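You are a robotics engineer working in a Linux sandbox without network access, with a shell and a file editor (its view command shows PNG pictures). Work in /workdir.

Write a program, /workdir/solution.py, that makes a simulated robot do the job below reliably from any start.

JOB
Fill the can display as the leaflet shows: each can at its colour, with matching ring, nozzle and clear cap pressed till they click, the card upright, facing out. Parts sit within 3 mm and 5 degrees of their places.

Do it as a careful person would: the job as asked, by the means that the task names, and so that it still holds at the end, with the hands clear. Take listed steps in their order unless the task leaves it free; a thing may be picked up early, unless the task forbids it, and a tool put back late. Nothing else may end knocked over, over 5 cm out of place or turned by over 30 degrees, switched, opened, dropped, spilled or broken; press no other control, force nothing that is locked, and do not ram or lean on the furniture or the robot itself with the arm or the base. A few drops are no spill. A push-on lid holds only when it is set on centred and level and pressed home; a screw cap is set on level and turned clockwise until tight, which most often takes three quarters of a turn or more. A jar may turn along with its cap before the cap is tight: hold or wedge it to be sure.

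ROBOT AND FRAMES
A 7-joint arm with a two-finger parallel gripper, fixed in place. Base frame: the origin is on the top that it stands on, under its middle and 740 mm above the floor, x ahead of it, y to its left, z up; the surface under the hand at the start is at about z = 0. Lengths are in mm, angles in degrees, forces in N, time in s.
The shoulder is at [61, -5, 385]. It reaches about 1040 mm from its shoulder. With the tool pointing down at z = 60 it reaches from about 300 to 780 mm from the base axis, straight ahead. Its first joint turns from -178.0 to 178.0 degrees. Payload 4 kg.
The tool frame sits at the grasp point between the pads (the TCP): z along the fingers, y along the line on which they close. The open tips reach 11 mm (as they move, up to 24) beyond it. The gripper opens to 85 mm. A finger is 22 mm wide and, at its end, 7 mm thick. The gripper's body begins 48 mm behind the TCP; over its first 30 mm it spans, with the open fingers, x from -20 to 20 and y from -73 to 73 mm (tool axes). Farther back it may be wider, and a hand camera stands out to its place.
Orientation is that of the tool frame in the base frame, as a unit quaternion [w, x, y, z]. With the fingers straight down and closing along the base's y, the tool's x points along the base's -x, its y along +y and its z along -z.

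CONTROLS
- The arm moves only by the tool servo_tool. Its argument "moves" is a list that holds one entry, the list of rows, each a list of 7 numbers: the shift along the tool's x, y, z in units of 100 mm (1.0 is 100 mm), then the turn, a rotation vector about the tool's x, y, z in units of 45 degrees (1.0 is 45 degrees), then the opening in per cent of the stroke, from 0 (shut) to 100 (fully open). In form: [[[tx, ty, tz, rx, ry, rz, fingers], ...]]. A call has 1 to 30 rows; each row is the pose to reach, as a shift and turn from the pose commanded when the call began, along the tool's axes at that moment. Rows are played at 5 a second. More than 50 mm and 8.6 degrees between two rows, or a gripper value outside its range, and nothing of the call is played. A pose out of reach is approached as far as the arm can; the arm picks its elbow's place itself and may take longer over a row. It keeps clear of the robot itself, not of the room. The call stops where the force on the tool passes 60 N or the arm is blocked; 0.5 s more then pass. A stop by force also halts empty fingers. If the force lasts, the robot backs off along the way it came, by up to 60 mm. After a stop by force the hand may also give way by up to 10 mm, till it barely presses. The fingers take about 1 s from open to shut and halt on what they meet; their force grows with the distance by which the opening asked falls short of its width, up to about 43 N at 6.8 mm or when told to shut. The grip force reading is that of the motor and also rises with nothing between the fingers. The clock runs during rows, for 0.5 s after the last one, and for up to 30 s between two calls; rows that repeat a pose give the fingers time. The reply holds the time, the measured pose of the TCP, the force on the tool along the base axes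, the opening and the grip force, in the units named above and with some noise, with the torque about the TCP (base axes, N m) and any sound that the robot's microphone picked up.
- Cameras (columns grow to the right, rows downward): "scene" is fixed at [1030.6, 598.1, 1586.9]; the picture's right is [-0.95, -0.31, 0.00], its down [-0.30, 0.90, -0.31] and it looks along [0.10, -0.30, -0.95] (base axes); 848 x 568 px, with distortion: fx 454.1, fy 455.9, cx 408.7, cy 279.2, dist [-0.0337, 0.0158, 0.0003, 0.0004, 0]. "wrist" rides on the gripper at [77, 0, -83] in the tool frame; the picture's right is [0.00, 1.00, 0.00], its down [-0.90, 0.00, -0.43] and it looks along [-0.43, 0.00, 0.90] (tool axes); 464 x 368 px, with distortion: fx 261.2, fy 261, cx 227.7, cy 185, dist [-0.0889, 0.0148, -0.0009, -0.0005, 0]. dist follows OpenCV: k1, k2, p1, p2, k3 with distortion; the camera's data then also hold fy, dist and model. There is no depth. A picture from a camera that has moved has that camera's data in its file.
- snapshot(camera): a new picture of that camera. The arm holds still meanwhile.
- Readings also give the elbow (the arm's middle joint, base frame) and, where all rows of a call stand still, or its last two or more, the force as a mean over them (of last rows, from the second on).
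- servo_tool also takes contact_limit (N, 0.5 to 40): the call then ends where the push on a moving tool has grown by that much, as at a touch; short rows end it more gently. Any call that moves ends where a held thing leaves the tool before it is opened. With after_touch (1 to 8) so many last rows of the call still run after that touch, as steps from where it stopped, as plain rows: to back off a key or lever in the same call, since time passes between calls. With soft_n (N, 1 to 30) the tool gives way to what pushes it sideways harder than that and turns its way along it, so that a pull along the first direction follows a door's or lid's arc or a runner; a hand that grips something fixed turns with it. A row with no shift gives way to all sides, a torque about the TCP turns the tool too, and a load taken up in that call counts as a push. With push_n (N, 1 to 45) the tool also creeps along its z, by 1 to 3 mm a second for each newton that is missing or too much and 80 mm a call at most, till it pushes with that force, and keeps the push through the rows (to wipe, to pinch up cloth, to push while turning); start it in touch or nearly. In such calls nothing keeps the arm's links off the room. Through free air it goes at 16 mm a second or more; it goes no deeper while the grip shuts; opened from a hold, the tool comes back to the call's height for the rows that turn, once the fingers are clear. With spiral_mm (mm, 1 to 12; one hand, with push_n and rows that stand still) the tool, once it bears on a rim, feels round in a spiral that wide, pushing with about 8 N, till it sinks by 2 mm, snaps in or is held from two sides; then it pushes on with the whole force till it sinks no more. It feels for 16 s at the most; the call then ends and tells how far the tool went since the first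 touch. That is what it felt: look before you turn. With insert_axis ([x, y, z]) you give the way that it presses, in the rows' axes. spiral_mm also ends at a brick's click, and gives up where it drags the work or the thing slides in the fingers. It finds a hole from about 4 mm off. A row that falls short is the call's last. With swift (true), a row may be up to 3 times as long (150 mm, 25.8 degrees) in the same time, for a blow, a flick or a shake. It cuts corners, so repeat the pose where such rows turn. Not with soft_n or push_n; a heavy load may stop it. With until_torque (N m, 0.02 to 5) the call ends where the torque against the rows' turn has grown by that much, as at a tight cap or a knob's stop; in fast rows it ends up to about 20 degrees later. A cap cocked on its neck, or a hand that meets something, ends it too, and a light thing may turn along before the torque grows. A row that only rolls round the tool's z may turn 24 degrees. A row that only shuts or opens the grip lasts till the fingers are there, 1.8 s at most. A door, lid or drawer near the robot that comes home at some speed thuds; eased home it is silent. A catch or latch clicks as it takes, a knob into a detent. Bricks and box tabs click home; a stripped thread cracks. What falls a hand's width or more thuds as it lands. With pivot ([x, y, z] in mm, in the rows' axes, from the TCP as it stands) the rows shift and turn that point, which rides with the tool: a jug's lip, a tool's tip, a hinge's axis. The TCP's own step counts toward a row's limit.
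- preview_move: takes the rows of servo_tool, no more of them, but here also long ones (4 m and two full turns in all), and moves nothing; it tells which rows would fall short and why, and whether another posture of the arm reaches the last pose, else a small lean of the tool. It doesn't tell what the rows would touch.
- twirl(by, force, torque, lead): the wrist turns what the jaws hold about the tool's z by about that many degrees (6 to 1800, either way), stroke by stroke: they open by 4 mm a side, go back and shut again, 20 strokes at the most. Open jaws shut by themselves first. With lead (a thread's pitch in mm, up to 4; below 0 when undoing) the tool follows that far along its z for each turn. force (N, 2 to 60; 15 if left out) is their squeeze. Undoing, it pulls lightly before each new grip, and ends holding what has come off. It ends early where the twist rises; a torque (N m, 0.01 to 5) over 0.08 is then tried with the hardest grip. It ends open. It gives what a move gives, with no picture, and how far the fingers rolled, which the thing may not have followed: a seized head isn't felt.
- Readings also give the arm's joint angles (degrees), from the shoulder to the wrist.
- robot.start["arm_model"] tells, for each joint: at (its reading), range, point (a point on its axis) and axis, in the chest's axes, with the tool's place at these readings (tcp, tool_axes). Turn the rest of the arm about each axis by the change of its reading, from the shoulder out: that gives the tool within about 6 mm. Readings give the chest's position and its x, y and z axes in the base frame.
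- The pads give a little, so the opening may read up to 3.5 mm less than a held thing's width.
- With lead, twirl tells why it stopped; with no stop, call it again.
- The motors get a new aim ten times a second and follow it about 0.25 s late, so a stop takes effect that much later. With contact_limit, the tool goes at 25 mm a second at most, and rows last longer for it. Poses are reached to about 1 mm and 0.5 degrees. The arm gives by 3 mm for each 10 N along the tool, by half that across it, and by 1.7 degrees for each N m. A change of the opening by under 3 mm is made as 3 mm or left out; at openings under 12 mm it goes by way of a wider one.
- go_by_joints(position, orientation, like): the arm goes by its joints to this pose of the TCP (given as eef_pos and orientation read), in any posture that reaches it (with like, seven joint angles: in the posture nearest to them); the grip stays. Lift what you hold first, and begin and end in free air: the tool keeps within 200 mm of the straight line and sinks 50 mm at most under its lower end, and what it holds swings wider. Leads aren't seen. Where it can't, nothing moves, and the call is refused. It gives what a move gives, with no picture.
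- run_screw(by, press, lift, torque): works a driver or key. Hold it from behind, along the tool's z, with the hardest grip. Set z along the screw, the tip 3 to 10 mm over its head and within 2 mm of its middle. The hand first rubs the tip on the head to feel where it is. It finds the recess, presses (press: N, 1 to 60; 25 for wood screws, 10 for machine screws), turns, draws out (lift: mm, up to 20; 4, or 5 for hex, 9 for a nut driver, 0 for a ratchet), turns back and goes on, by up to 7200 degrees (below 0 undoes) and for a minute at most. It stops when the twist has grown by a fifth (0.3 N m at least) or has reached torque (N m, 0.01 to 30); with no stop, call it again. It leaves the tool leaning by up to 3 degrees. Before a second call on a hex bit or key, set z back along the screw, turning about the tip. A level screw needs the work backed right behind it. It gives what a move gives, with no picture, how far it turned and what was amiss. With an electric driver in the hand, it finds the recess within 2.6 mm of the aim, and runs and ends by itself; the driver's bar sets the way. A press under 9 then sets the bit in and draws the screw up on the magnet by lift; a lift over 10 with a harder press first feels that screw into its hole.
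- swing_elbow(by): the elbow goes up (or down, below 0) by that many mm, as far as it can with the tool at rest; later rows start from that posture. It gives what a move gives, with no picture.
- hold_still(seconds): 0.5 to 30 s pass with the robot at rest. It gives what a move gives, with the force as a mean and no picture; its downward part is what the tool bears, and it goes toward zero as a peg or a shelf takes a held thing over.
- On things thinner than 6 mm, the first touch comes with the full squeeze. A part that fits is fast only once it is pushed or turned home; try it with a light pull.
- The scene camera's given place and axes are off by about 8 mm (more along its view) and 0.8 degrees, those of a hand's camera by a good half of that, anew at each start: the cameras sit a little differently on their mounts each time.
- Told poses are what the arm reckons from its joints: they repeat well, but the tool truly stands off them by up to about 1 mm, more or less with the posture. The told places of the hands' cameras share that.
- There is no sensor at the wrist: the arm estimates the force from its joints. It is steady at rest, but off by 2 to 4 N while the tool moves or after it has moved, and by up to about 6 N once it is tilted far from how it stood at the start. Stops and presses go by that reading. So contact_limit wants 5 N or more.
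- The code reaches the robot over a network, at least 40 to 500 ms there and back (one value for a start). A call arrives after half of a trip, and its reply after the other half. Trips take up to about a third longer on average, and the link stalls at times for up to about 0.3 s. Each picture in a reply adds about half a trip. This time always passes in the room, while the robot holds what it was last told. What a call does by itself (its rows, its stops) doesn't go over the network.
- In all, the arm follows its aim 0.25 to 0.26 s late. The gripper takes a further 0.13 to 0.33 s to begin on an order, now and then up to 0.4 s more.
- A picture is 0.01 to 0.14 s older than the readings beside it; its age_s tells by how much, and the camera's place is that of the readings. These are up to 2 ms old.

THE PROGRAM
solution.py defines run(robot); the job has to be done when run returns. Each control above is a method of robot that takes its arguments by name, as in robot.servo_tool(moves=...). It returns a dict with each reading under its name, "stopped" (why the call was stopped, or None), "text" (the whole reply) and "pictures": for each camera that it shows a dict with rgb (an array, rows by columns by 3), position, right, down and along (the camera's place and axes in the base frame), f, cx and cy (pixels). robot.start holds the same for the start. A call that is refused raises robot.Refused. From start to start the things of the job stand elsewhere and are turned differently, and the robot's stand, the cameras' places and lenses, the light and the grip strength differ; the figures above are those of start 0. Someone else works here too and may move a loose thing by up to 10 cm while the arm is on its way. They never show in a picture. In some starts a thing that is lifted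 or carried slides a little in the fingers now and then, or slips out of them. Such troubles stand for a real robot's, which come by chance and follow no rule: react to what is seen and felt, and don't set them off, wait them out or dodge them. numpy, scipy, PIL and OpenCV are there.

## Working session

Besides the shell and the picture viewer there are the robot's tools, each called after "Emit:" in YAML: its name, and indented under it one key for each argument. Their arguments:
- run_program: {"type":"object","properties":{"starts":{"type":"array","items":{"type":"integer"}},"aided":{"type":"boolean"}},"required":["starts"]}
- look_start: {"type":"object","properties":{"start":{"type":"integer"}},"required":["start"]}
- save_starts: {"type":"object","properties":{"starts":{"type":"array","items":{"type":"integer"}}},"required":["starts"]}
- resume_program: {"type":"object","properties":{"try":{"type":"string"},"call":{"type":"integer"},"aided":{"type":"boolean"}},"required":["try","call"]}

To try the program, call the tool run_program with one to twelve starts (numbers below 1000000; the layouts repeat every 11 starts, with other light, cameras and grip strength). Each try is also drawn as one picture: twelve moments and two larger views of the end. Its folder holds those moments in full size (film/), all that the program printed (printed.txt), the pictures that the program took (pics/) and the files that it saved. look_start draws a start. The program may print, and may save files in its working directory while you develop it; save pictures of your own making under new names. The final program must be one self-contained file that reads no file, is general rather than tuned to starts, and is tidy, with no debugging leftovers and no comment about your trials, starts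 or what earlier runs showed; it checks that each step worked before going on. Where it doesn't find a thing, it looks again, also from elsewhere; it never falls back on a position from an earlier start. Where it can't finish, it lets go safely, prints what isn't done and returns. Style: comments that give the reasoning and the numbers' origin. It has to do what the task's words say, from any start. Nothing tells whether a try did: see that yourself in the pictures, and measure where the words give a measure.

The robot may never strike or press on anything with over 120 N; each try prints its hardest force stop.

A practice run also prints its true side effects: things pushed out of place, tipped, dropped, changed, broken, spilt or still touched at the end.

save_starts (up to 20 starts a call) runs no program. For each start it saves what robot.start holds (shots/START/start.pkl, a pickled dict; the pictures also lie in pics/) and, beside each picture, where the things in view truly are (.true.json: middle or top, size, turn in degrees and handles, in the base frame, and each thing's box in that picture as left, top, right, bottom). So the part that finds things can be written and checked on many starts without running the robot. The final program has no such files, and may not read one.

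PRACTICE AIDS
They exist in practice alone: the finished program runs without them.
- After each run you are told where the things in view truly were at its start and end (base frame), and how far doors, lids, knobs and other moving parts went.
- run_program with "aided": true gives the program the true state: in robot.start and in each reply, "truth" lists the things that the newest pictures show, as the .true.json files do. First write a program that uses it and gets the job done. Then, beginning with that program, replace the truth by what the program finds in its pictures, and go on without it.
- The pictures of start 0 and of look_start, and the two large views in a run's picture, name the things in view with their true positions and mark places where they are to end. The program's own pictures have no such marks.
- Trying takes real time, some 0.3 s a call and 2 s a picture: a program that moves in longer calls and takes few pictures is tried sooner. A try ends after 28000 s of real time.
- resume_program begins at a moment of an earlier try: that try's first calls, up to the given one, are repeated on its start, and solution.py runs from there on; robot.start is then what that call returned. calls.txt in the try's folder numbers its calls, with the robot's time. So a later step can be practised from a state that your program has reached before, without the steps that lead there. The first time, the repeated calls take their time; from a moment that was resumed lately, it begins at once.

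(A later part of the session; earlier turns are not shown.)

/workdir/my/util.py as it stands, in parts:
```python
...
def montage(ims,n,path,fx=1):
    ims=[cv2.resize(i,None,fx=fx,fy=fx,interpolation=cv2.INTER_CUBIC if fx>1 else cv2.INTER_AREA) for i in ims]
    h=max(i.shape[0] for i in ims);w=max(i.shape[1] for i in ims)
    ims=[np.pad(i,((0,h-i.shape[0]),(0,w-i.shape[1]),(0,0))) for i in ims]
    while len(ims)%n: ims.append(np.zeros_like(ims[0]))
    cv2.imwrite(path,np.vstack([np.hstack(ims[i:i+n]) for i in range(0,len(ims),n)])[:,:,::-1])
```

```bash
cd /workdir/my; cat src/h_job.py
```

```text
# ----------------------------------------------------------------------------------- the job

HOVER = 45          # a carried part arrives this far above where it would first touch
# Where a part rests on its mate instead of going in, these offsets are tried in turn. A ring has
# the least play, 1.3 mm all round, so the offsets are that far apart.
PECKS = [(0, 0), (0, 0)] + [(r * np.cos(a), r * np.sin(a)) for r, turn in ((1.6, 0), (3, .5))
                            for a in (np.array([0, 3, 1, 4, 2, 5]) + turn) * np.pi / 3]
# Overview pictures as (bearing, the camera's distance from the base axis, its height, its pitch outwards).
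SWEEP = ([(b, 450, 520, 15) for b in (3, -25, -53)] + [(b, 390, 520, -15) for b in (-63, -30, 3, 36, 69)]
         + [(b, 450, 520, 15) for b in (80, 55, 30)])


class Job:
    def __init__(self, robot):
        self.scene = Scene()
        self.arm = Arm(robot, self.scene)
        self.planner = Planner(self.arm)

    # -- looking

    def look_at(self, place, distance, count, subject=(), earlier=()):
        views = []
        for _ in range(count):
            self.arm.travel(self.planner.vantage(place, distance, [*earlier, *views], subject))
            views.append(self.arm.look())
        return views

    def sweep(self):
        """Pictures of the whole table. Only the room straight ahead is known to be free, so the arm
        first swings there; from then on the hand stays well inside what it has seen to be table."""
        arm, views, seen = self.arm, [], None
        arm.rise(max(400 - arm.T[2, 3], 0))
        x, y, _ = arm.T[:3, 3] - SHOULDER
        arm.travel(arm.joints - np.degrees(np.arctan2(y, x)) * np.eye(7)[0])
        for bearing, out, height, pitch in SWEEP:
            eye = SHOULDER * X + cylindrical(out, np.radians(bearing), height)
            if seen is None or abs(bearing) < 10 or cv2.pointPolygonTest(seen, tuple(eye[:2]), True) > 125:
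                axes = downward(bearing + 180, -pitch - 25.5)
                arm.travel(easiest(pose(eye - axes @ CAMERA[:3, 3], axes))[0])
                views.append(arm.look())
                seen = cv2.convexHull(self.scene.bare_table(views))
        return views

    def survey(self):
        scene, arm = self.scene, self.arm
        arm.fingers(STROKE)
        views = self.sweep()
        scene.find_table(views)
        scene.find_leaflet(views)
        arm.unknown_below = 140             # the cans are the next tallest
        if not scene.find_holder(views):
            views += self.search_holder()
        views += self.look_at(scene.holder.centre, 290, 4, [scene.holder])
        scene.calibrate(views)
        scene.fit([scene.leaflet], views, 3 * SLIDE)
        scene.find_boards(views)
        # Most parts stand on or near the boards. Whatever else seems to be a part gets two close looks too.
        for board in scene.boards:
            views += self.look_at(board.centre, 330, 2)
        for _ in range(2):
            scene.find_parts(views)
            count = len(views)
            for part in scene.known([scene.leaflet, scene.holder]):
                close = [view for view in views if view.shows(part.centre, 450)]
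                views += self.look_at(part.centre, 300, 2 - len(close), scene.parts, close)
            if len(views) == count:
                break
        for part in scene.parts[:4] + [scene.card]:
            if part.T is None:
                self.search(part)
        arm.unknown_below = 0

    def search_places(self, near):
        """Places to look at, one picture's width apart over the table, the nearest first."""
        places = chart_points(0, step=220).reshape(-1, 3)
        places = places[(self.scene.inside_table(places) > 20) & (norm(places - SHOULDER * X, axis=1) < 950)]
        places = [p for p in places if min(t.distance(p[None] + Z)[0] for t in self.scene.opaque() + ROBOT) > 0]
        return [near] + sorted(places, key=lambda p: norm(p - near))

    def search_with(self, find, near, name):
        """Look round a place, then ever further off, till find succeeds on the latest pictures."""
        views = []
        for i, place in enumerate(self.search_places(near)):
            try:
                views = views[-4:] + self.look_at(place, 340, 2 if i else 3)
            except Dropped:
                raise
            except Trouble:
                continue
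            if find(views):
                return views
        raise Trouble(f'the {name} is nowhere to be seen')

    def search_holder(self):
        holder = self.scene.holder
        near = np.array([520., 0, 0]) if holder.T is None else holder.centre
        return self.search_with(self.scene.find_holder, near, holder.name)

    def search(self, part):
        near = self.scene.holder.centre if part.last_seen is None else part.last_seen
        part.T = None
        self.search_with(lambda views: self.scene.find(part, views), near, part.name)

    def inspect(self, part):
        """Measure a loose part from two sides. Anything near it that has gone from its place is
        found again too, since it may now stand in the hand's way."""
        scene, part.missed_at = self.scene, []
        for _ in range(4):
            if part.T is None:
                self.search(part)
            part.last_seen = part.centre
            views = self.look_at(part.centre, 165 + part.height / 2, 2, [part])
            scene.locate(part, views, part.last_seen, 8 + part.height / 10, part.T)
            if part.toppled:
                views += self.look_at(part.centre, 165 + part.height / 2, 2, [part], views)
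                scene.locate(part, views, part.centre, 8, part.T)
            if scene.presence(part, views)[0] > part.evident and not scene.gone(part, views):
                scene.settle(part, views)
                gone = [p for p in scene.known([part, scene.leaflet]) if not p.seated and scene.gone(p, views)]
                for other in gone:
                    self.find_again(other, views)
                if not gone or not scene.gone(part, self.look_at(part.centre, 200, 1, [part])):
                    return views
            part.missed_at.append(part.last_seen)
            scene.find(part, views)
        raise Trouble(f'the {part.name} cannot be made out')

    def find_again(self, thing, views):
        if thing is self.scene.holder:
            if not self.scene.find_holder(views):
                self.search_holder()
        else:
            thing.last_seen = thing.centre
            if not self.scene.find(thing, views):
                self.search(thing)

    # -- taking

    def check_place(self, part, views):
        """Take one more picture of a part that the hand is coming to, and fit it afresh."""
        views.append(self.arm.look())
        before = part.T
        self.scene.fit([part], views, [1.5, 1.5, 0, 0, 0, 1.5], doubt=[2, 2, 0, 0, 0, 2])
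        if norm(part.T[:3, 3] - before[:3, 3]) > 5 or self.scene.gone(part, views[-1:]):
            part.T = before
            raise Trouble(f'the {part.name} is no longer where it was')

    def pick(self, part):
        """Take a part and lift it. Tell whether it may go straight to its place."""
        arm, scene = self.arm, self.scene
        arm.fingers(STROKE)
        self.inspect(part)
        _, tool, above = self.planner.take(part)
        if tool is None:
            raise Trouble(f'the hand finds no room to take the {part.name}')
        relative, toppled = inv(part.T) @ tool, part.toppled
        arm.fingers(part.width + 2 * PLAY)
        arm.travel(above)
        top, views = arm.T[2, 3], []
        try:
            self.check_place(part, views)
            arm.reach(shifted(part.T @ relative, (top - tool[2, 3]) * Z))
            if arm.feel(part.T @ relative) and arm.T[2, 3] > tool[2, 3] + 2:
                part.shunned.append(tool)
                raise Trouble(f'the fingers met something beside the {part.name}')
            self.check_place(part, views)
            arm.reach(part.T @ relative)
            arm.take(part)
        except Trouble:
            arm.rise(top - arm.T[2, 3])
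            raise
        bottom = apply(arm.T @ arm.grip, part.skin())[:, 2].min()
        tops = [t.top for t in scene.known([scene.leaflet]) if t.distance(arm.T[None, :3, 3])[0] < 150]
        arm.rise(max(max(tops, default=0) + 20 - bottom, 60))
        return not toppled

    # -- putting

    def check_grip(self, view):
        """See whether the part has slid or swung between the pads. What lies behind it can feign
        that, so the same must show again from higher up, against another background. Only coloured
        parts show well enough in the hand; for the others it is left to feel."""
        arm = self.arm
        grip = self.seen_grip(view) if arm.load.colour else arm.grip
        if not np.allclose(grip, arm.grip):
            arm.rise(35)
            again = self.seen_grip(arm.look())
            if norm(apply(again - grip, arm.load.skin()), axis=1).mean() < 1.5 + arm.load.height / 40:
                arm.grip, view.held[0].T = again, view.tool @ again

    def seen_grip(self, view):
        """A picture from one side tells a slide, a shift and a swing apart poorly, so each further freedom
        must pay for itself with a clearly better match. Of a small part it can only tell a slide."""
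        held = view.held[0]
        axes = view.tool[:3, :3] @ about(Y, np.degrees(np.arctan2(*view.tool[2, [0, 2]])))      # z is up
        score = self.scene.scorer([held], [view])
        slides = shifted(held.T, np.outer(np.linspace(-1, .5, 46) * min(held.height / 2, 20), axes[:, 2]))
        poses = [held.T, slides[score(slides, .5).argmax()]]
        for swing in (0, 3) if held.height > 30 else ():
            self.scene.fit([held], [view], [2, 0, 3, 0, swing, 0], axes)
            poses.append(held.T)
            held.T = poses[0]
        scores = score(np.array(poses), 1)
        self.report_grip(poses, scores[None], view)
        return inv(view.tool) @ poses[(scores / [1, 1.15, 1.3, 1.42][:len(poses)]).argmax()]

    def report_grip(self, *a):
        pass

    def check_display(self, views, pocket):
        """Measure the holder, and the can that a part is to go on. Tell whether it is about where it was."""
        scene = self.scene
        before = scene.holder.T
        scene.fit(scene.display(), views, 2 * SLIDE)
        if scene.presence(scene.holder, views[-1:])[0] < scene.holder.evident:
            self.find_again(scene.holder, views[-1:])
        if abs(scene.holder.T - before)[:3, 3].max() > 8 or norm(turn_between(before, scene.holder.T)) > 3:
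            return False
        if pocket and scene.stack(pocket):
            scene.fit(scene.stack(pocket), views, [1, 1, 0, 0, 0, 0], doubt=[.6, .6, 0, 0, 0, 0])
        return True

    def hand_for(self, goal):
        """The hand pose, nearest to the present one, that holds the load at a goal."""
        arm = self.arm
        if arm.load.round:
            turn = goal[:3, :3].T @ (arm.aim @ arm.grip)[:3, :3]
            goal = goal @ pose(axes=about(Z, np.degrees(np.arctan2(turn[1, 0] - turn[0, 1], turn[0, 0] + turn[1, 1]))))
        return goal @ inv(arm.grip)

    def deliver(self, part, may_insert):
        """Bring the part in the hand home if this grip allows it, else to where it can be taken anew."""
        arm = self.arm
        for _ in range(6):
            home, tool, above = self.planner.bring(part, arm.grip, may_insert)
            goal = tool @ arm.grip
            arm.travel(above)
            view = arm.look()
            self.check_grip(view)
            if norm(turn_between(self.hand_for(goal), tool)) > 8:
                continue
            if not home:
                self.set_down(part, goal)
                may_insert = True
            else:
                in_holder = inv(self.scene.home(part)) @ goal
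                if self.check_display([view], part.pocket):
                    may_insert = self.insert(part, in_holder, view)
            if not arm.load:
                return
        raise Trouble(f'the {part.name} could not be brought to its place')

    def set_down(self, part, goal):
        arm = self.arm
        arm.reach(shifted(self.hand_for(goal), 12 * Z))
        arm.feel(shifted(self.hand_for(goal), -6 * Z))
        if part is self.scene.card:
            return self.regrip_card(goal[2, 3])
        arm.release()
        arm.rise(part.top - arm.T[2, 3] + 50)

    def regrip_card(self, floor):
        """Only an upright hand fits between the caps. So the card is stood on its edge, where the
        half-open fingers keep it from falling while the hand rights itself about them."""
        arm, card = self.arm, self.scene.card
        arm.release(5)
        card.T = on_surface([*card.T[:2, 3], floor], np.degrees(np.arctan2(card.T[1, 0], card.T[0, 0])))
        relative = inv(upright_grip(card, arm.grip))
        arm.reach(card.T @ relative)
        self.scene.fit([card], [arm.look()], [3, 0, 0, 0, 0, 0], card.T[:3, :3])
        arm.reach(card.T @ relative)
        arm.take(card)
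        arm.rise(60)

    def insert(self, part, in_holder, first_view):
        """Feel the part into its place and leave it there. Return False if it will not go in with
        this grip; if the holder has moved, the part just stays in the hand."""
        arm, scene, views = self.arm, self.scene, [first_view]
        clicks, lift = arm.clicks, (part.entry + 12) * Z
        for peck in PECKS:
            arm.reach(shifted(self.hand_for(scene.home(part) @ in_holder), lift))
            views.append(arm.look())
            self.check_grip(views[-1])
            if not self.check_display(views, part.pocket):
                arm.rise(HOVER)
                return True
            # A touch may shift the holder, so only the next picture counts after it.
            views, home = [], scene.home(part)
            tool = shifted(self.hand_for(home @ in_holder), home[:3, :2] @ peck)
            arm.reach(shifted(tool, lift))
            arm.feel(shifted(tool, -7 * Z))
            is_in = arm.T[2, 3] - tool[2, 3] < part.engaged
            fast = arm.clicks > clicks or is_in and (not part.snaps or arm.press(22))
            if fast or arm.T[2, 3] - tool[2, 3] < min(part.engaged, 5):
                self.leave(part, fast)
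                return True
            arm.reach(shifted(tool, lift))
        arm.rise(HOVER)
        return False

    def leave(self, part, fast):
        """Let go of a part that is in its place, and make sure that it is."""
        arm, scene = self.arm, self.scene
        arm.release()
        part.T = scene.home(part)
        arm.rise(max(part.top - arm.T[2, 3] + 45, 50))
        if not fast and not self.press_home(part):
            raise Trouble(f'the {part.name} did not click')
        part.seated = True
        views = [arm.look()]
        self.check_display(views, part.pocket)
        if not part.snaps and scene.gone(part, views):
            part.seated = False
            raise Trouble(f'the {part.name} did not stay in its place')

    def press_home(self, part):
        """A weak grip slides on a part before it clicks; then the fingertips press on its top instead."""
        arm = self.arm
        opening = 25 if isinstance(part, Ring) else 0       # astride the valve cup, or together
        arm.fingers(opening)
        heading = np.degrees(np.arctan2(arm.T[1, 1], arm.T[0, 1])) - 90
        tool = pose(part.T[:3, 3] + (part.height + fingertip(opening)) * Z, downward(heading))
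        clicks = arm.clicks
        arm.reach(shifted(tool, 30 * Z))
        arm.reach(shifted(tool, 12 * Z))
        arm.feel(shifted(tool, -4 * Z))
        clicked = arm.clicks > clicks or arm.press(35)
        arm.rise(50)
        arm.fingers(STROKE)
        return clicked

    # -- the whole

    def fit_part(self, part):
        may_insert = True
        for _ in range(7):
            try:
                if not self.arm.load:
                    may_insert = self.pick(part)
                self.deliver(part, may_insert)
            except Trouble as trouble:
                print(f'{trouble}; trying again')
            if part.seated:
                return
        raise Trouble(f'the {part.name} could not be fitted')

    def fill(self):
        scene = self.scene
        self.survey()
        for kind in (Can, Ring, Nozzle, Cap, Card):
            # The nearest first, since the hand leans over them to reach the farther ones.
            parts = sorted((p for p in scene.parts if isinstance(p, kind)),
                           key=lambda p: np.inf if p.T is None else norm((p.centre - SHOULDER)[:2]))
            for part, pocket in zip(parts, COLOURS):
                if kind in (Nozzle, Cap):
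                    part.pocket = pocket
                self.fit_part(part)

    def withdraw(self):
        """Put down what is still in the hand, and lift the hand clear of everything."""
        arm = self.arm
        if arm.load:
            _, tool, above = self.planner.bring(arm.load, arm.grip, False)
            arm.travel(above)
            arm.feel(shifted(tool, -7 * Z))
            arm.release()
        arm.rise(max(280 - arm.T[2, 3], 0))


def run(robot):
    job = Job(robot)
    try:
        job.fill()
    except (Trouble, robot.Refused) as trouble:
        print(f'Stopped: {trouble}.')
    try:
        job.withdraw()
    except (Trouble, robot.Refused) as trouble:
        print(f'The hand may not be clear: {trouble}.')
    left = [part.name for part in job.scene.parts if not part.seated]
    print('Not done: ' + ', '.join(left) + '.' if left else 'The display is filled.')
```

```bash
cd /workdir/my; cat lg.sh; ./lg.sh 018_start18 296 445 all | cut -c1-170 | head -230
```

```text
#!/bin/bash
# lg.sh RUN FROM TO [all]  : compact log
f=$(ls -d /workdir/runs/$1* | head -1)/log.txt
awk -v a=$2 -v b=$3 '$1>=a && $1<=b' $f | sed -E 's/^ *([0-9]+) +([0-9]+)\.[0-9] c *[0-9]+ +/\1 /; s/  +/ /g; s/\[ /[/g; s/ \]/]/g' | { if [ "$4" = all ]; then grep -v " cand \| pic "; else grep -v "^[0-9]* \. \| pic \| cand "; fi; } | cut -c1-${W:-200}
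296 = nozzle [203.6 616.5 18.7] t26 y1 ERR [-98.4 4.5 2.7] tilt 26/0 pres [1.0, 0.83]
296 take c1.1 [207.2 621.2 39.4] lean16 head-127 q [74. 78. 0. 27. -5. 89. -20.]
297 . servo 2 [227.4 595.1 134.2] F [-0.9 1.4 -0.7] op 30.8 g 0.1 q 
298 . go_by [206.7 621.5 88.8] F [-0.9 1.2 0.5] op 30.8 g 0.1 q [74 78 -2 27 -3 89 -21] 
299 place nozzle [203.8 617.6 18.7] t26 y1 ERR [-98.2 5.6 2.7] tilt 26/0 pres 1.00 1.00
300 . servo 3 [207.7 622.6 88.7] F [-0.7 1.3 0.6] op 30.8 g 0.0 q 
301 . servo 15 T [207.4 622.1 38.7] F [0.2 0.9 -1.6] op 30.8 g 0.1 q 
302 place nozzle [204. 617.8 18.7] t26 y1 ERR [-98. 5.8 2.7] tilt 26/0 pres 0.79 1.00
303 . servo 3 [207.4 622.2 39.] F [0.2 0.7 -1.8] op 30.8 g 0.1 q 
304 . servo 2 [207.4 622.2 39.] F [0.2 0.7 -1.8] op 14.8 g 27.7 q 
304 took [-1.3 -0. 28.9] pitch 170.0
305 . servo 4 [207.2 622.5 99.8] F [-0.7 1.9 -1.] op 14.8 g 28.5 q 
305 > deliver nozzle True
305 bring True [333.4 244.8 154.7] lean10 head-79 q [34. 23. 0. 123. -18. 32. 82.]
306 . go_by [342.9 477. 208.5] F [0.4 0.7 -0.9] op 14.8 g 28.1 q [54 48 -1 72 -9 66 28] 
307 . go_by [333.8 245. 257.3] F [-0.3 2.1 -1.7] op 14.8 g 28.3 q [34 17 0 119 -14 41 78] 
308 . go_by [333.3 244.7 207.1] F [-0.5 1.2 -0.2] op 14.8 g 27.5 q [32 23 -2 122 -16 32 81] 
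309 grip [-1.3 -0. 28.9] pitch 170.0 nozzle [332.6 248.4 186.3] t0 y-79 ERR [30.6 -363.6 170.3] tilt 0/0
309 display True holder [384.4 343.8 15.] t0 y71 ERR [0.4 -0.2 -0.] tilt 0/0 dyaw0.1 pres 1.00 0.46 ['red can [332.6 248.3 70.5] t0 y71 ERR [0.6 1.3 -0.5] tilt 0/0']
309 > insert nozzle
310 . servo 4 [332.9 244.8 174.] F [1.1 0.4 -0.3] op 14.8 g 27.6 q 
311 grip [-1.3 -0. 28.9] pitch 170.0 nozzle [332.2 248.4 153.3] t0 y-79 ERR [30.2 -363.6 137.3] tilt 0/0
311 display True holder [384.4 343.6 15.] t0 y71 ERR [0.4 -0.4 -0.] tilt 0/0 dyaw0.0 pres 1.00 0.37 ['red can [332.5 248.4 70.5] t0 y71 ERR [0.5 1.4 -0.5] tilt 0/0']
312 . servo 3 [333. 244.8 174.1] F [0.9 0.2 0.] op 14.8 g 27.5 q 
313 . servo 9 T [333.4 245.4 166.] F [-0.5 0.9 0.1] op 14.8 g 27.9 q stopped in row 5: the force on the tool changed by as much as was asked; the commanded pose now lies 
314 . servo 3 [333.4 244.5 166.1] F [-0.7 1. -0.5] op 14.8 g 27.4 q 
315 . servo 3 [333.3 244.7 166.] F [-1.1 0.2 3.7] op 14.8 g 27.7 q 
316 . servo 3 [333.4 245. 165.9] F [-2.1 -1.1 10.8] op 14.8 g 27.3 q 
317 . servo 3 [333.8 245.6 165.1] F [-2.4 -0.5 14.2] op 14.8 g 27.6 q 
318 . servo 3 [333.5 246.1 164.] F [-2.6 0.9 17.1] op 14.4 g 27.6 q 
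319 . servo 3 [333.9 245.8 163.6] F [-3. 1.6 20.9] op 14.4 g 27.8 q 
320 . servo 3 [334.3 245.6 162.5] F [-2.5 3.4 24.4] op 14.4 g 27.8 q 
321 . servo 3 [333. 244.5 162.8] F [-1.1 1.6 -0.1] op 14.4 g 27.5 q 
321 pressed False
322 . servo 3 [333.2 244.5 174.5] F [0.3 0.6 -0.1] op 14.4 g 28.1 q 
323 . servo 3 [333.1 244.5 174.4] F [0.2 0.6 -0.2] op 14.4 g 27.7 q 
324 grip [-1.3 -0. 28.9] pitch 170.0 nozzle [332.2 248.2 153.4] t0 y-79 ERR [30.2 -363.8 137.4] tilt 0/0
324 display True holder [384.5 343.5 15.] t0 y71 ERR [0.5 -0.5 -0.] tilt 0/0 dyaw-0.0 pres 1.00 0.37 ['red can [332.3 249. 70.5] t0 y71 ERR [0.3 1. -0.5] tilt 0/0']
325 . servo 3 [332.8 245.5 174.2] F [-0.6 1. -0.6] op 14.4 g 27.5 q 
326 . servo 9 T [333.5 245.3 162.] F [1.1 0.5 1.3] op 14.4 g 27.6 q stopped in row 5: the force on the tool changed by as much as was asked; the commanded pose now lies o
327 . servo 3 [333.4 245.4 162.] F [1.1 0.8 1.2] op 14.4 g 28.0 q 
328 . servo 3 [332.9 244.9 160.8] F [0.9 -0.4 4.4] op 14.4 g 28.2 q 
329 . servo 3 [333.3 245.5 159.] F [0.7 -1.2 7.] op 14.4 g 27.8 q 
330 . servo 3 [333.4 245. 158.1] F [0.5 -0.7 10.5] op 14.4 g 28.1 q 
331 . servo 3 [333.4 245.4 155.5] F [0.6 -1.1 10.2] op 14.4 g 28.4 q snap
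332 . servo 3 [333.2 245. 155.5] F [0.3 0.7 3.4] op 14.4 g 27.2 q 
332 pressed True
332 > leave nozzle True
333 . servo 2 [333.2 244.9 154.4] F [0.1 0.4 1.6] op 26.7 g 0.1 q 
334 . servo 4 [332.9 245.1 204.8] F [-0.6 0.4 -1.6] op 26.7 g 0.0 q 
335 display True holder [384.4 343.3 15.] t0 y71 ERR [0.4 -0.7 -0.] tilt 0/0 dyaw0.1 pres 1.00 0.44 ['red can [332.5 248.3 70.5] t0 y71 ERR [0.5 0.3 -0.5] tilt 0/0']
335 #### PART nozzle yellow
335 > pick nozzle
336 . servo 2 [333.1 245.1 204.9] F [-0.5 0.7 -1.5] op 84.8 g 0.0 q 
336 > inspect nozzle
337 . go_by [371.2 432.9 182.2] F [-0.3 1.4 -0.6] op 84.8 g 0.2 q [50 43 -3 88 -3 48 85] 
338 . go_by [315. 608.1 149.1] F [-0.1 1. 0.1] op 84.8 g 0.0 q [70 62 -2 53 10 66 90] 
339 . go_by [315.1 607.4 98.6] F [-0.4 1.4 -0.1] op 84.8 g 0.0 q [70 65 -2 54 10 60 89] 
341 . go_by [295.2 599.7 99.4] F [1.8 2.1 -0.6] op 84.8 g 0.1 q [68 69 -1 45 0 73 -8] 
342 = nozzle [301.1 609.9 18.2] t25 y0 ERR [-0.9 -2.1 2.2] tilt 25/0 pres [0.75, 1.0]
342 take c1.2 [301.9 612.1 39.5] lean5 head-110 q [68. 71. 0. 42. 0. 72. 1.]
343 . servo 2 [295.1 599.7 99.2] F [1.7 2.1 -0.7] op 30.8 g 0.0 q 
344 . go_by [301.8 611.7 89.4] F [0.3 2.7 0.4] op 30.8 g 0.0 q [68 71 -2 42 2 72 1] 
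345 place nozzle [301. 609.8 18.2] t25 y-0 ERR [-1. -2.2 2.2] tilt 25/0 pres 1.00 1.00
346 . servo 3 [302. 611.7 89.6] F [-0.1 2.1 0.1] op 30.8 g 0.1 q 
347 . servo 15 T [302.1 611.9 39.2] F [-0.5 1.8 -0.1] op 30.8 g 0.0 q 
348 place nozzle [300.9 610.5 18.2] t25 y-1 ERR [-1.1 -1.5 2.2] tilt 25/0 pres 0.97 1.00
349 . servo 3 [302.1 612.6 39.4] F [-0.4 0.8 -0.1] op 30.8 g 0.0 q 
350 . servo 2 [302.1 612.6 39.4] F [-0.5 0.9 -0.1] op 14.8 g 27.5 q 
350 took [-3.2 -0. 28.9] pitch 159.9
351 . servo 4 [301.7 612.6 99.1] F [1. 1.4 -1.1] op 14.8 g 27.6 q 
351 > deliver nozzle True
351 bring True [350.1 319.2 154.2] lean20 head-214 q [62. 33. 0. 107. 29. 46. -117.]
352 . go_by [349.5 483.7 191.9] F [1.1 -0.4 -1.] op 14.8 g 28.2 q [65 49 0 73 13 63 -55] 
353 . go_by [350.3 319.4 257.4] F [0.5 2.4 1.] op 14.8 g 27.6 q [62 28 1 104 25 53 -111] 
354 . go_by [349.8 318.6 206.9] F [1.3 0.9 -1.4] op 14.8 g 27.4 q [63 33 2 108 27 45 -115] 
355 grip [-3.2 -0. 28.9] pitch 159.9 nozzle [355.7 314.9 186.3] t0 y146 ERR [-1.3 1.9 1.3] tilt 0/25
355 display True holder [384.3 343.1 15.] t0 y71 ERR [0.3 -0.9 -0.] tilt 0/0 dyaw0.2 pres 1.00 1.00 ['yellow can [356.9 314.7 70.5] t0 y71 ERR [1.9 -1.3 -0.5] tilt 0/0']
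355 > insert nozzle
356 . servo 4 [351. 318.2 173.9] F [0.3 1. 0.5] op 14.8 g 27.8 q 
357 grip [-3.2 -0. 28.9] pitch 159.9 nozzle [356.8 314.2 153.6] t0 y146 ERR [-2.2 1.2 0.6] tilt 0/25
357 display True holder [384.2 343.1 15.] t0 y71 ERR [0.2 -0.9 -0.] tilt 0/0 dyaw0.1 pres 1.00 1.00 ['yellow can [357. 314.6 70.5] t0 y71 ERR [2. -1.4 -0.5] tilt 0/0']
358 . servo 3 [351. 318.4 174.] F [0.5 1.3 1.] op 14.8 g 27.9 q 
359 . servo 9 T [351.9 318.5 157.9] F [0.7 1.8 -0.1] op 14.8 g 27.5 q stopped in row 7: the force on the tool changed by as much as was asked; the commanded pose now lies
360 . servo 3 [350.9 318.4 158.1] F [1. 1.3 -0.4] op 14.8 g 28.2 q 
361 . servo 3 [351.7 318.8 157.9] F [0.9 1.1 1.9] op 14.8 g 27.6 q 
362 . servo 3 [352.5 318.9 157.6] F [1.4 0.3 8.1] op 14.8 g 28.6 q 
363 . servo 3 [352.5 318.8 157.4] F [2. -0.5 12.2] op 14.8 g 27.7 q 
364 . servo 3 [352.3 318.7 157.1] F [2.9 -1.1 16.] op 14.8 g 28.0 q 
365 . servo 3 [352.2 318.4 156.3] F [3.7 -1.9 19.2] op 14.8 g 27.5 q 
366 . servo 3 [352.2 318.3 154.9] F [3.9 -2.2 22.9] op 14.8 g 27.8 q 
367 . servo 3 [351.2 318.4 155.4] F [-0.7 0.9 -0.2] op 14.4 g 27.8 q 
367 pressed False
367 > leave nozzle False
368 . servo 2 [351.2 318.4 155.3] F [-0.9 0.9 -0.1] op 26.7 g 0.2 q thud
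369 . servo 4 [350.7 318.2 205.1] F [0.1 2.3 -0.4] op 26.7 g 0.0 q 
369 > press_home nozzle
370 . servo 2 [350.7 318.4 205.1] F [-0.1 2.4 -0.3] op 0.0 g 23.1 q 
371 . servo 5 [357.1 314.7 196.4] F [-0.3 0.9 -1.3] op 0.0 g 23.2 q 
372 . servo 3 [356.7 314.8 178.2] F [0.2 1. -1.] op 0.0 g 22.4 q 
373 . servo 7 T [356.7 314.2 162.4] F [0.7 0.9 0.1] op 0.0 g 22.9 q 
374 . servo 3 [356.7 314.3 162.5] F [1. 1.1 0.5] op 0.0 g 22.8 q 
375 . servo 3 [357. 314.9 160.] F [0.9 1.8 0.1] op 0.0 g 22.9 q 
376 . servo 3 [357.2 315.2 157.3] F [0.4 1.7 0.5] op 0.0 g 23.2 q 
377 . servo 3 [357.3 315.2 157.] F [1. 1.8 3.3] op 0.0 g 18.0 q 
378 . servo 3 [357.4 315.3 156.9] F [0.4 1.4 7.8] op 0.0 g 17.9 q 
379 . servo 3 [357.6 315.2 156.7] F [-1.1 0.6 13.8] op 0.0 g 18.4 q 
380 . servo 3 [357.5 315.3 156.7] F [-1.4 0.2 17.] op 0.0 g 18.2 q 
381 . servo 3 [357.4 315.4 156.6] F [-0.8 -0.2 21.1] op 0.0 g 18.0 q 
382 . servo 3 [357.6 315.4 156.6] F [-1.9 -0.3 27.] op 0.0 g 17.8 q 
383 . servo 3 [357.6 315.6 156.5] F [-1.5 -0.9 30.9] op 0.0 g 18.1 q 
384 . servo 3 [357.7 315.6 156.5] F [-2.7 -1. 36.9] op 0.0 g 17.9 q 
385 . servo 3 [357. 314.8 156.8] F [0.2 -0.7 0.1] op 0.0 g 22.4 q 
385 pressed False
386 . servo 4 [356.6 314.2 206.7] F [0.3 0.7 0.1] op 0.0 g 22.2 q 
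387 . servo 2 [356.5 314.3 206.2] F [0.3 0.7 0.1] op 85.3 g 0.1 q 
387 !! TROUBLE the nozzle did not click
387 > pick nozzle
388 . servo 2 [356.5 314.3 206.2] F [0.2 0.7 0.1] op 85.3 g 0.0 q 
388 > inspect nozzle
389 . go_by [346.9 324.4 217.2] F [0.7 0.1 -0.8] op 85.3 g 0.1 q [44 30 0 105 -10 45 -82] 
391 . go_by [360.7 318.5 217.6] F [-0.6 1.1 1.4] op 85.3 g 0.1 q [45 43 -2 82 1 74 -2] 
392 = nozzle [356.1 316.4 125.7] t29 y73 ERR [-35.9 45.4 88.7] tilt 29/90 pres [0.39, 0.6]
392 take c1.3 [354.6 320.6 146.8] lean19 head-70 q [58. 40. 0. 95. 18. 59. 41.]
393 . servo 2 [360.9 318.3 218.1] F [-0.2 1.6 1.2] op 30.8 g 0.1 q 
394 . go_by [354.4 321.1 196.7] F [-0.1 1.8 0.5] op 30.8 g 0.1 q [57 40 -1 95 19 59 40] 
395 place nozzle [354.4 320.6 125.7] t29 y72 ERR [-37.6 49.6 88.7] tilt 29/90 pres 0.70 1.00
396 . servo 3 [352.9 324.7 196.5] F [-1. 0.8 -0.8] op 30.8 g 0.1 q 
397 . servo 15 T [352.9 324.9 147.9] F [1.3 1.5 3.] op 31.2 g 0.1 q 
398 place nozzle [355.5 322.3 125.7] t29 y72 ERR [-36.5 51.3 88.7] tilt 29/90 pres 0.54 1.00
399 . servo 3 [353.5 325.9 147.9] F [-1.1 -0.6 3.7] op 31.2 g 0.9 q 
400 . servo 3 [354. 326.9 147.7] F [-1.4 -1.4 5.3] op 31.2 g 1.4 q 
401 . servo 2 [353.9 327.7 150.8] F [-2.1 -0.5 8.3] op 4.1 g 24.3 q stopped in row 1: the held thing left the tool; the commanded pose is now the measured one 
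402 . servo 2 [353.9 327.8 150.7] F [0.5 -0.1 -0.2] op 30.8 g 0.1 q 
402 !! TROUBLE the fingers did not close on the nozzle
403 . servo 3 [354.7 328.2 197.2] F [-0.1 0.6 -1.3] op 30.8 g 0.0 q 
403 > pick nozzle
404 . servo 2 [354.3 328.2 196.9] F [0.2 0.4 -0.4] op 85.3 g 0.1 q 
404 > inspect nozzle
405 . go_by [355.8 308.8 209.1] F [0.2 1.1 -0.9] op 85.3 g 0.0 q [49 33 -1 101 6 51 36] 
407 . go_by [349.7 322.7 209.6] F [0.5 -0.9 0.] op 85.3 g 0.0 q [58 27 -3 118 39 31 87] 
409 . go_by [388. 324.2 239.7] F [0. 0.9 0.] op 85.3 g 0.0 q [39 43 0 78 -8 78 -21] 
411 . go_by [373.5 287.9 240.3] F [0.7 2.2 0.] op 85.3 g 0.2 q [29 28 2 108 -28 49 -68] 
412 = nozzle [355.9 316.5 124.8] t58 y73 ERR [-36.1 45.5 87.8] tilt 58/90 pres [0.89, 1.0, 1.0, 0.97]
412 take c7.1 [352.1 324. 148.1] lean18 head-63 q [59. 38. 0. 97. 19. 56. 46.]
413 . servo 2 [373.4 288.1 240.1] F [0.7 2.1 -0.] op 30.8 g 0.0 q 
414 . go_by [351.7 324.3 198.] F [-1.2 1. 0.7] op 30.8 g 0.0 q [58 38 -2 97 21 56 44] 
415 place nozzle [358. 316.7 124.8] t58 y74 ERR [-34. 45.7 87.8] tilt 58/90 pres 0.79 1.00
416 . servo 3 [353.4 324.6 197.8] F [-0.5 -0.1 -1.1] op 30.8 g 0.0 q 
417 . servo 15 T [353.7 324.2 149.] F [0.7 1.1 3.] op 30.8 g 0.3 q 
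418 place nozzle [358.2 316.6 124.8] t58 y76 ERR [-33.8 45.6 87.8] tilt 58/90 pres 0.78 1.00
419 . servo 3 [353.5 324.2 148.9] F [0.6 1.6 2.7] op 30.8 g 0.5 q 
420 . servo 2 [353.1 325.2 151.7] F [-1.1 1.1 5.7] op 3.6 g 24.6 q 
421 . servo 2 [352.8 325.1 151.6] F [0.4 0.7 0.1] op 30.8 g 0.0 q 
421 !! TROUBLE the fingers did not close on the nozzle
422 . servo 3 [353.5 323.9 194.7] F [-0.6 1.4 -1.] op 30.8 g 0.0 q 
422 > pick nozzle
423 . servo 2 [353.5 323.9 194.4] F [-0.5 1.4 -0.8] op 84.8 g 0.0 q 
423 > inspect nozzle
424 . go_by [357. 321.5 247.7] F [-1.2 0.9 -1.4] op 84.8 g 0.0 q [50 30 -2 98 8 56 49] 
426 . go_by [327.5 308.3 242.9] F [-1. 0.5 -2.6] op 84.8 g 0.0 q [59 19 -1 124 33 27 108] 
428 . go_by [385.3 332.4 239.8] F [-0.5 1.6 -0.6] op 84.8 g 0.1 q [43 44 1 75 -5 80 -10] 
430 . go_by [379.9 293.2 240.1] F [-0.5 0.4 0.5] op 84.8 g 0.1 q [30 31 1 101 -24 56 -59] 
431 = nozzle [355.7 316.9 124.1] t53 y91 ERR [-36.3 45.9 87.1] tilt 53/90 pres [1.0, 1.0, 1.0, 0.91]
431 take c6.7 [350.9 320.1 146.6] lean13 head-34 q [57. 32. 0. 108. 19. 42. 75.]
432 . servo 2 [379.8 293.3 239.9] F [-0.5 0.6 0.4] op 31.2 g 0.1 q 
433 . go_by [351. 320.2 196.5] F [0.2 2. -1.4] op 31.2 g 0.0 q [55 33 -2 108 21 42 73] 
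434 place nozzle [358.3 318.1 124.1] t53 y90 ERR [-33.7 47.1 87.1] tilt 53/90 pres 0.74 1.00
435 . servo 3 [353.6 321.1 196.8] F [0.8 0.9 -1.2] op 31.2 g 0.1 q 
436 . servo 15 T [353.6 321.3 148.9] F [1.5 0.9 4.6] op 31.2 g 0.6 q 
437 place nozzle [358.3 318.4 124.1] t53 y94 ERR [-33.7 47.4 87.1] tilt 53/90 pres 0.73 1.00
438 . servo 3 [353.2 322.1 148.7] F [-2. 1. 4.6] op 31.2 g 1.3 q 
439 . servo 3 [353. 322.3 148.7] F [-1.7 1.4 9.5] op 31.6 g 1.1 q 
440 . servo 3 [353.5 321.6 148.5] F [-2.3 2.6 14.] op 31.6 g 2.2 q 
441 . servo 2 [354.2 321.4 148.3] F [-2.9 -0.8 18.3] op 32.1 g 2.5 q 
442 . servo 3 [353.5 319.5 189.1] F [-0.1 0.5 -0.5] op 31.2 g 0.0 q 
442 !! TROUBLE the hand met something on its way
442 Traceback (most recent call last):
442 END
```

```bash
cd /workdir/runs; for d in 018_*; do echo $d; tail -n 1 $d/log.txt; grep -c " pic " $d/log.txt; grep -m1 "#### PART" $d/log.txt; ls -l --time-style=full-iso $d/ck_*.pkl | awk '{print $7,$9}' | sort | sed -n '1p;5p;9p;13p;$p'; done; nproc; free -g | head -2; ls /workdir/shots | wc -l
```

```text
018_start12
 803 1520.7 c 113  END
214
  35  105.6 c  55  #### PART green can green
22:12:23.053112992 018_start12/ck_35.pkl
22:18:07.297410275 018_start12/ck_185.pkl
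22:24:35.737614629 018_start12/ck_372.pkl
22:29:05.433052730 018_start12/ck_499.pkl
22:33:20.165485818 018_start12/ck_620.pkl
018_start16
 109  288.2 c  22  END
37
018_start18
 442  832.1 c  76  END
109
  39  102.8 c  57  #### PART green can green
22:12:24.745665153 018_start18/ck_39.pkl
22:16:34.049467349 018_start18/ck_143.pkl
22:21:39.728679907 018_start18/ck_290.pkl
22:23:29.657038914 018_start18/ck_335.pkl
018_start20
 793 1471.0 c 114  END
203
  68  190.4 c  56  #### PART green can green
22:13:50.302443048 018_start20/ck_68.pkl
22:21:34.453688339 018_start20/ck_260.pkl
22:27:38.806931030 018_start20/ck_419.pkl
22:32:19.362768819 018_start20/ck_559.pkl
22:37:27.049187353 018_start20/ck_684.pkl
2
               total        used        free      shared  buff/cache   available
Mem:               3           0           3           0           0           3
20ls: cannot access '018_start16/ck_*.pkl': No such file or directory
```

```bash
cd /workdir/my; cat t7.py t12.py t24.py off.py ov.py; ls /workdir/runs
```

```text
from t12 import *
def one(a):
    run,n=a; s=int(run.split('start')[1]); t0=time.time()
    sc,vs=survey(run,n); t1=time.time(); sc.find_parts(vs)
    print(run,'%.0f %.0f'%(t1-t0,time.time()-t1),[p.name for p in sc.parts if p.T is None],errs(sc,s),[(p.name,p.centre.round().tolist(),round(angle_from_up(p.T[:3,2]))) for p in sc.parts[8:16] if p.T is not None and min(norm(p.centre-t['centre']) for t in truth(s))>20],flush=True)
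if __name__=='__main__':
    from multiprocessing import Pool
    L=[(f'015_start{s}',17) for s in (0,5,1,7)]+[(f'008_start{s}',8) for s in range(11)]
    if sys.argv[1:]: L=[(a,int(sys.argv[1])) for a in sys.argv[2:]]
    with Pool(2) as P: P.map(one,L,1)
# offline survey on a run's pictures: python t12.py RUN NPICS
from ov import *
def survey(run,n):
    d=rundir(run); fs=sorted(glob.glob(d+'/pics/*wrist.png'),key=lambda f:int(os.path.basename(f).split('_')[0]))
    fs=[f for f in fs if not os.path.basename(f).startswith('000')][:n]
    sc=Scene(); vs=[mkview(sc.camera,f) for f in fs]
    sc.find_table(vs[:8]); sc.find_leaflet(vs[:8]); sc.find_holder(vs[:8]); sc.calibrate(vs[:12]); sc.find_boards(vs)
    for p in sc.parts[:4]: sc.find(p,vs)
    return sc,vs
if __name__=='__main__':
    sc,vs=survey(sys.argv[1],int(sys.argv[2])); s=int(sys.argv[1].split('start')[1])
    pickle.dump((sc,vs),open('sv.pkl','wb'))
    Scene.report_candidate=lambda s,p,pl,score,pr,vi: print('   cand',pl,p.centre.round(),'y%.0f s%.0f p%.2f v%.1f'%(np.degrees(np.arctan2(p.T[1,0],p.T[0,0])),score,pr,vi))
    sc.find(sc.card,vs); t=truth(s)[5]; print(t['centre'])
    sc.card.T=on_surface([*t['centre'][:2],8],t['yaw']); ims=[]
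    for v in vs:
        if v.shows(sc.card.centre,2000):
            print(v.name[-14:],norm(v.T[:3,3]-sc.card.centre).round(),sc.presence(sc.card,[v])); ims.append(zoom(v,sc.card,mask=sc.masks(sc.card,[v])[0],px=280))
    montage(ims,5,'a.png')
from ov import *
d=rundir('018_start16'); S=pickle.load(open(d+'/states.pkl','rb')); ims=[]
for n in (5,7,9,11,13,15):
    st=S[n]; sc=restore(S[15]); v=getview(d,n,sc,st); ims.append(overlay(v,sc.known()+[sc.table],1))
print(S[15]['tint']*100,[S[n]['tint']*100 for n in (5,7,9,11,13)],sc.table.T[:3,3],sc.table.size,sc.leaflet.T[:3,3])
montage(ims,3,'a.png')
import sys,glob,json,time,os,subprocess; sys.path.insert(0,'/workdir/my')
os.environ['OMP_NUM_THREADS']=os.environ['OPENBLAS_NUM_THREADS']='1'
import cv2; cv2.setNumThreads(1)
subprocess.run([sys.executable,'/workdir/my/build.py'])
from sol import *
from util import load,montage
np.set_printoptions(suppress=True,precision=1,linewidth=170)
def truth(s): return json.load(open(f'/workdir/shots/{s%11}/pics/000_scene.true.json'))['things']
def mkview(cam,f,op=85):
    v=View(cam,load(f),op); v.name=f; return v
def overlay(v,things,k=1.,mask=None,box=None,size=None):
    box=box or (0,0); size=size or (int(464*k),int(368*k))
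    rgb=v.rgb if mask is None else np.uint8(v.rgb*(.55+.45*mask[...,None]))
    im=cv2.warpAffine(rgb,np.array([[k,0,-k*box[0]],[0,k,-k*box[1]]],float),size,flags=cv2.INTER_CUBIC)
    for t in things:
        if t.T is None: continue
        e=apply(inv(t.T),v.T[None,:3,3])
        for P,c in (t.outline(e) if hasattr(t,'outline') else [(rectangle(0,0,*t.size,(12,12)),0)]):
            for p in (v.pixels(apply(t.T,P.reshape(-1,3)))-box)*k:
                if abs(p).max()<3000: cv2.circle(im,(int(p[0]*8),int(p[1]*8)),7,(255,0,255) if c else (0,255,255),-1,cv2.LINE_AA,3)
    return im
def zoom(v,t,others=(),mask=None,px=380):
    a=v.pixels(apply(t.T,t.skin())); c=(a.min(0)+a.max(0))/2; h=(a.max(0)-a.min(0)).max()/2*1.3+6
    return overlay(v,[t,*others],px/2/h,mask,tuple(c-h),(px,px))
def errs(sc,s):
    out=[]
    for t in truth(s):
        n=t['name'].replace(' pocket','').replace(' colour','').replace('spray ','').replace('clear over','').replace('can display ','').replace('display ','')
        c=[p for p in sc.known() if p.name==n]
        if not c: out.append(f'{n} MISSING'); continue
        p=min(c,key=lambda p:norm(p.centre-t['centre'])); e=norm(p.centre-t['centre']); dt=angle_from_up(p.T[:3,2])-t['tilt']
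        dy=(np.degrees(np.arctan2(p.T[1,0],p.T[0,0]))-t['yaw']+180)%360-180 if not p.round else 0
        if e>3 or abs(dt)>4 or abs(dy)>2: out.append(f'{n} {p.centre-t["centre"]} dt{dt:.0f} dy{dy:.0f}')
    return out
# python my/ov.py RUN n1,n2,... [cols] [z]   overlays of a run's pictures with the scene as fitted
from off import *
import pickle
def restore(s):
    sc=Scene(); sc.camera.offset,sc.camera.table_tint,sc.table=s['offset'],s['tint'],Thing('table',*s['table']) if isinstance(s['table'],tuple) else None; sc.boards=[Thing('board',T,z) for T,z in s['boards']]
    for t,d in zip((sc.leaflet,sc.holder,*sc.parts),s['things']): vars(t).update(d)
    return sc
def rundir(r): return glob.glob(f'/workdir/runs/{r}*')[0] if not os.path.isdir(f'/workdir/runs/{r}') else f'/workdir/runs/{r}'
def picfile(d,n):
    ns=[int(l.split()[0]) for l in open(d+'/log.txt') if ' pic ' in l]
    fs=sorted(glob.glob(d+'/pics/*wrist.png'),key=lambda f:int(os.path.basename(f).split('_')[0]))
    return fs[-len(ns):][ns.index(n)]
def getview(d,n,sc,st):
    v=mkview(sc.camera,picfile(d,n),st['opening']); v.n=n
    for name,T in st['held']:
        o=next((p for p in sc.parts if p.name==name and p.T is None),None) or min((p for p in sc.parts if p.name==name),key=lambda p:norm(p.T-T))
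        h=copy.copy(o); h.T=T; h.gripped=True; v.held.append(h)
    return v
if __name__=='__main__':
    d=rundir(sys.argv[1]); S=pickle.load(open(d+'/states.pkl','rb')); ims=[]
    a=sys.argv[2]
    ns=[n for n in S if int(a.split('-')[0])<=n<=int(a.split('-')[1])] if '-' in a else map(int,a.split(','))
    cols=int(sys.argv[3]) if len(sys.argv)>3 else 3
    for n in ns:
        st=S[n]; sc=restore(st); v=getview(d,n,sc,st)
        sub=[t for t in sc.known() if t.name==st['subject']]
        if len(sys.argv)>4 and sub:
            t=min(sub,key=lambda t:norm(t.centre-v.tool[:3,3])); im=zoom(v,t,px=1400//cols)
        else: im=overlay(v,sc.known()+v.held,min(1400/cols/464,2))
        cv2.putText(im,str(n),(5,20),0,.7,(255,255,0),2); ims.append(im)
    montage(ims,cols,'/workdir/my/a.png')
002_start1
003_start4
004_start4
005_start4
006_start0
007_start0
008_start0
008_start1
008_start10
008_start11
008_start2
008_start3
008_start4
008_start5
008_start6
008_start7
008_start8
008_start9
009_start5
010_start11
011_start0
012_start0
013_start0
014_start0
014_start1
014_start5
014_start7
015_start0
015_start1
015_start5
015_start7
016_start0
016_start1
016_start5
016_start7
017_start0
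018_start12
018_start16
018_start18
018_start20
```

```bash
cd /workdir/my; python t24.py >/dev/null; python - <<'E'
import cv2,glob,numpy as np
from util import montage
ims=[cv2.cvtColor(cv2.imread(f'/workdir/shots/{s}/pics/000_scene.png'),cv2.COLOR_BGR2RGB) for s in (0,1,2,3,4,5,6,7,8,9,10,16)]
ims=[cv2.resize(i,(500,335),interpolation=cv2.INTER_AREA) for i in ims]
montage(ims,3,'b.png')
E
```

```text
(no output)
```

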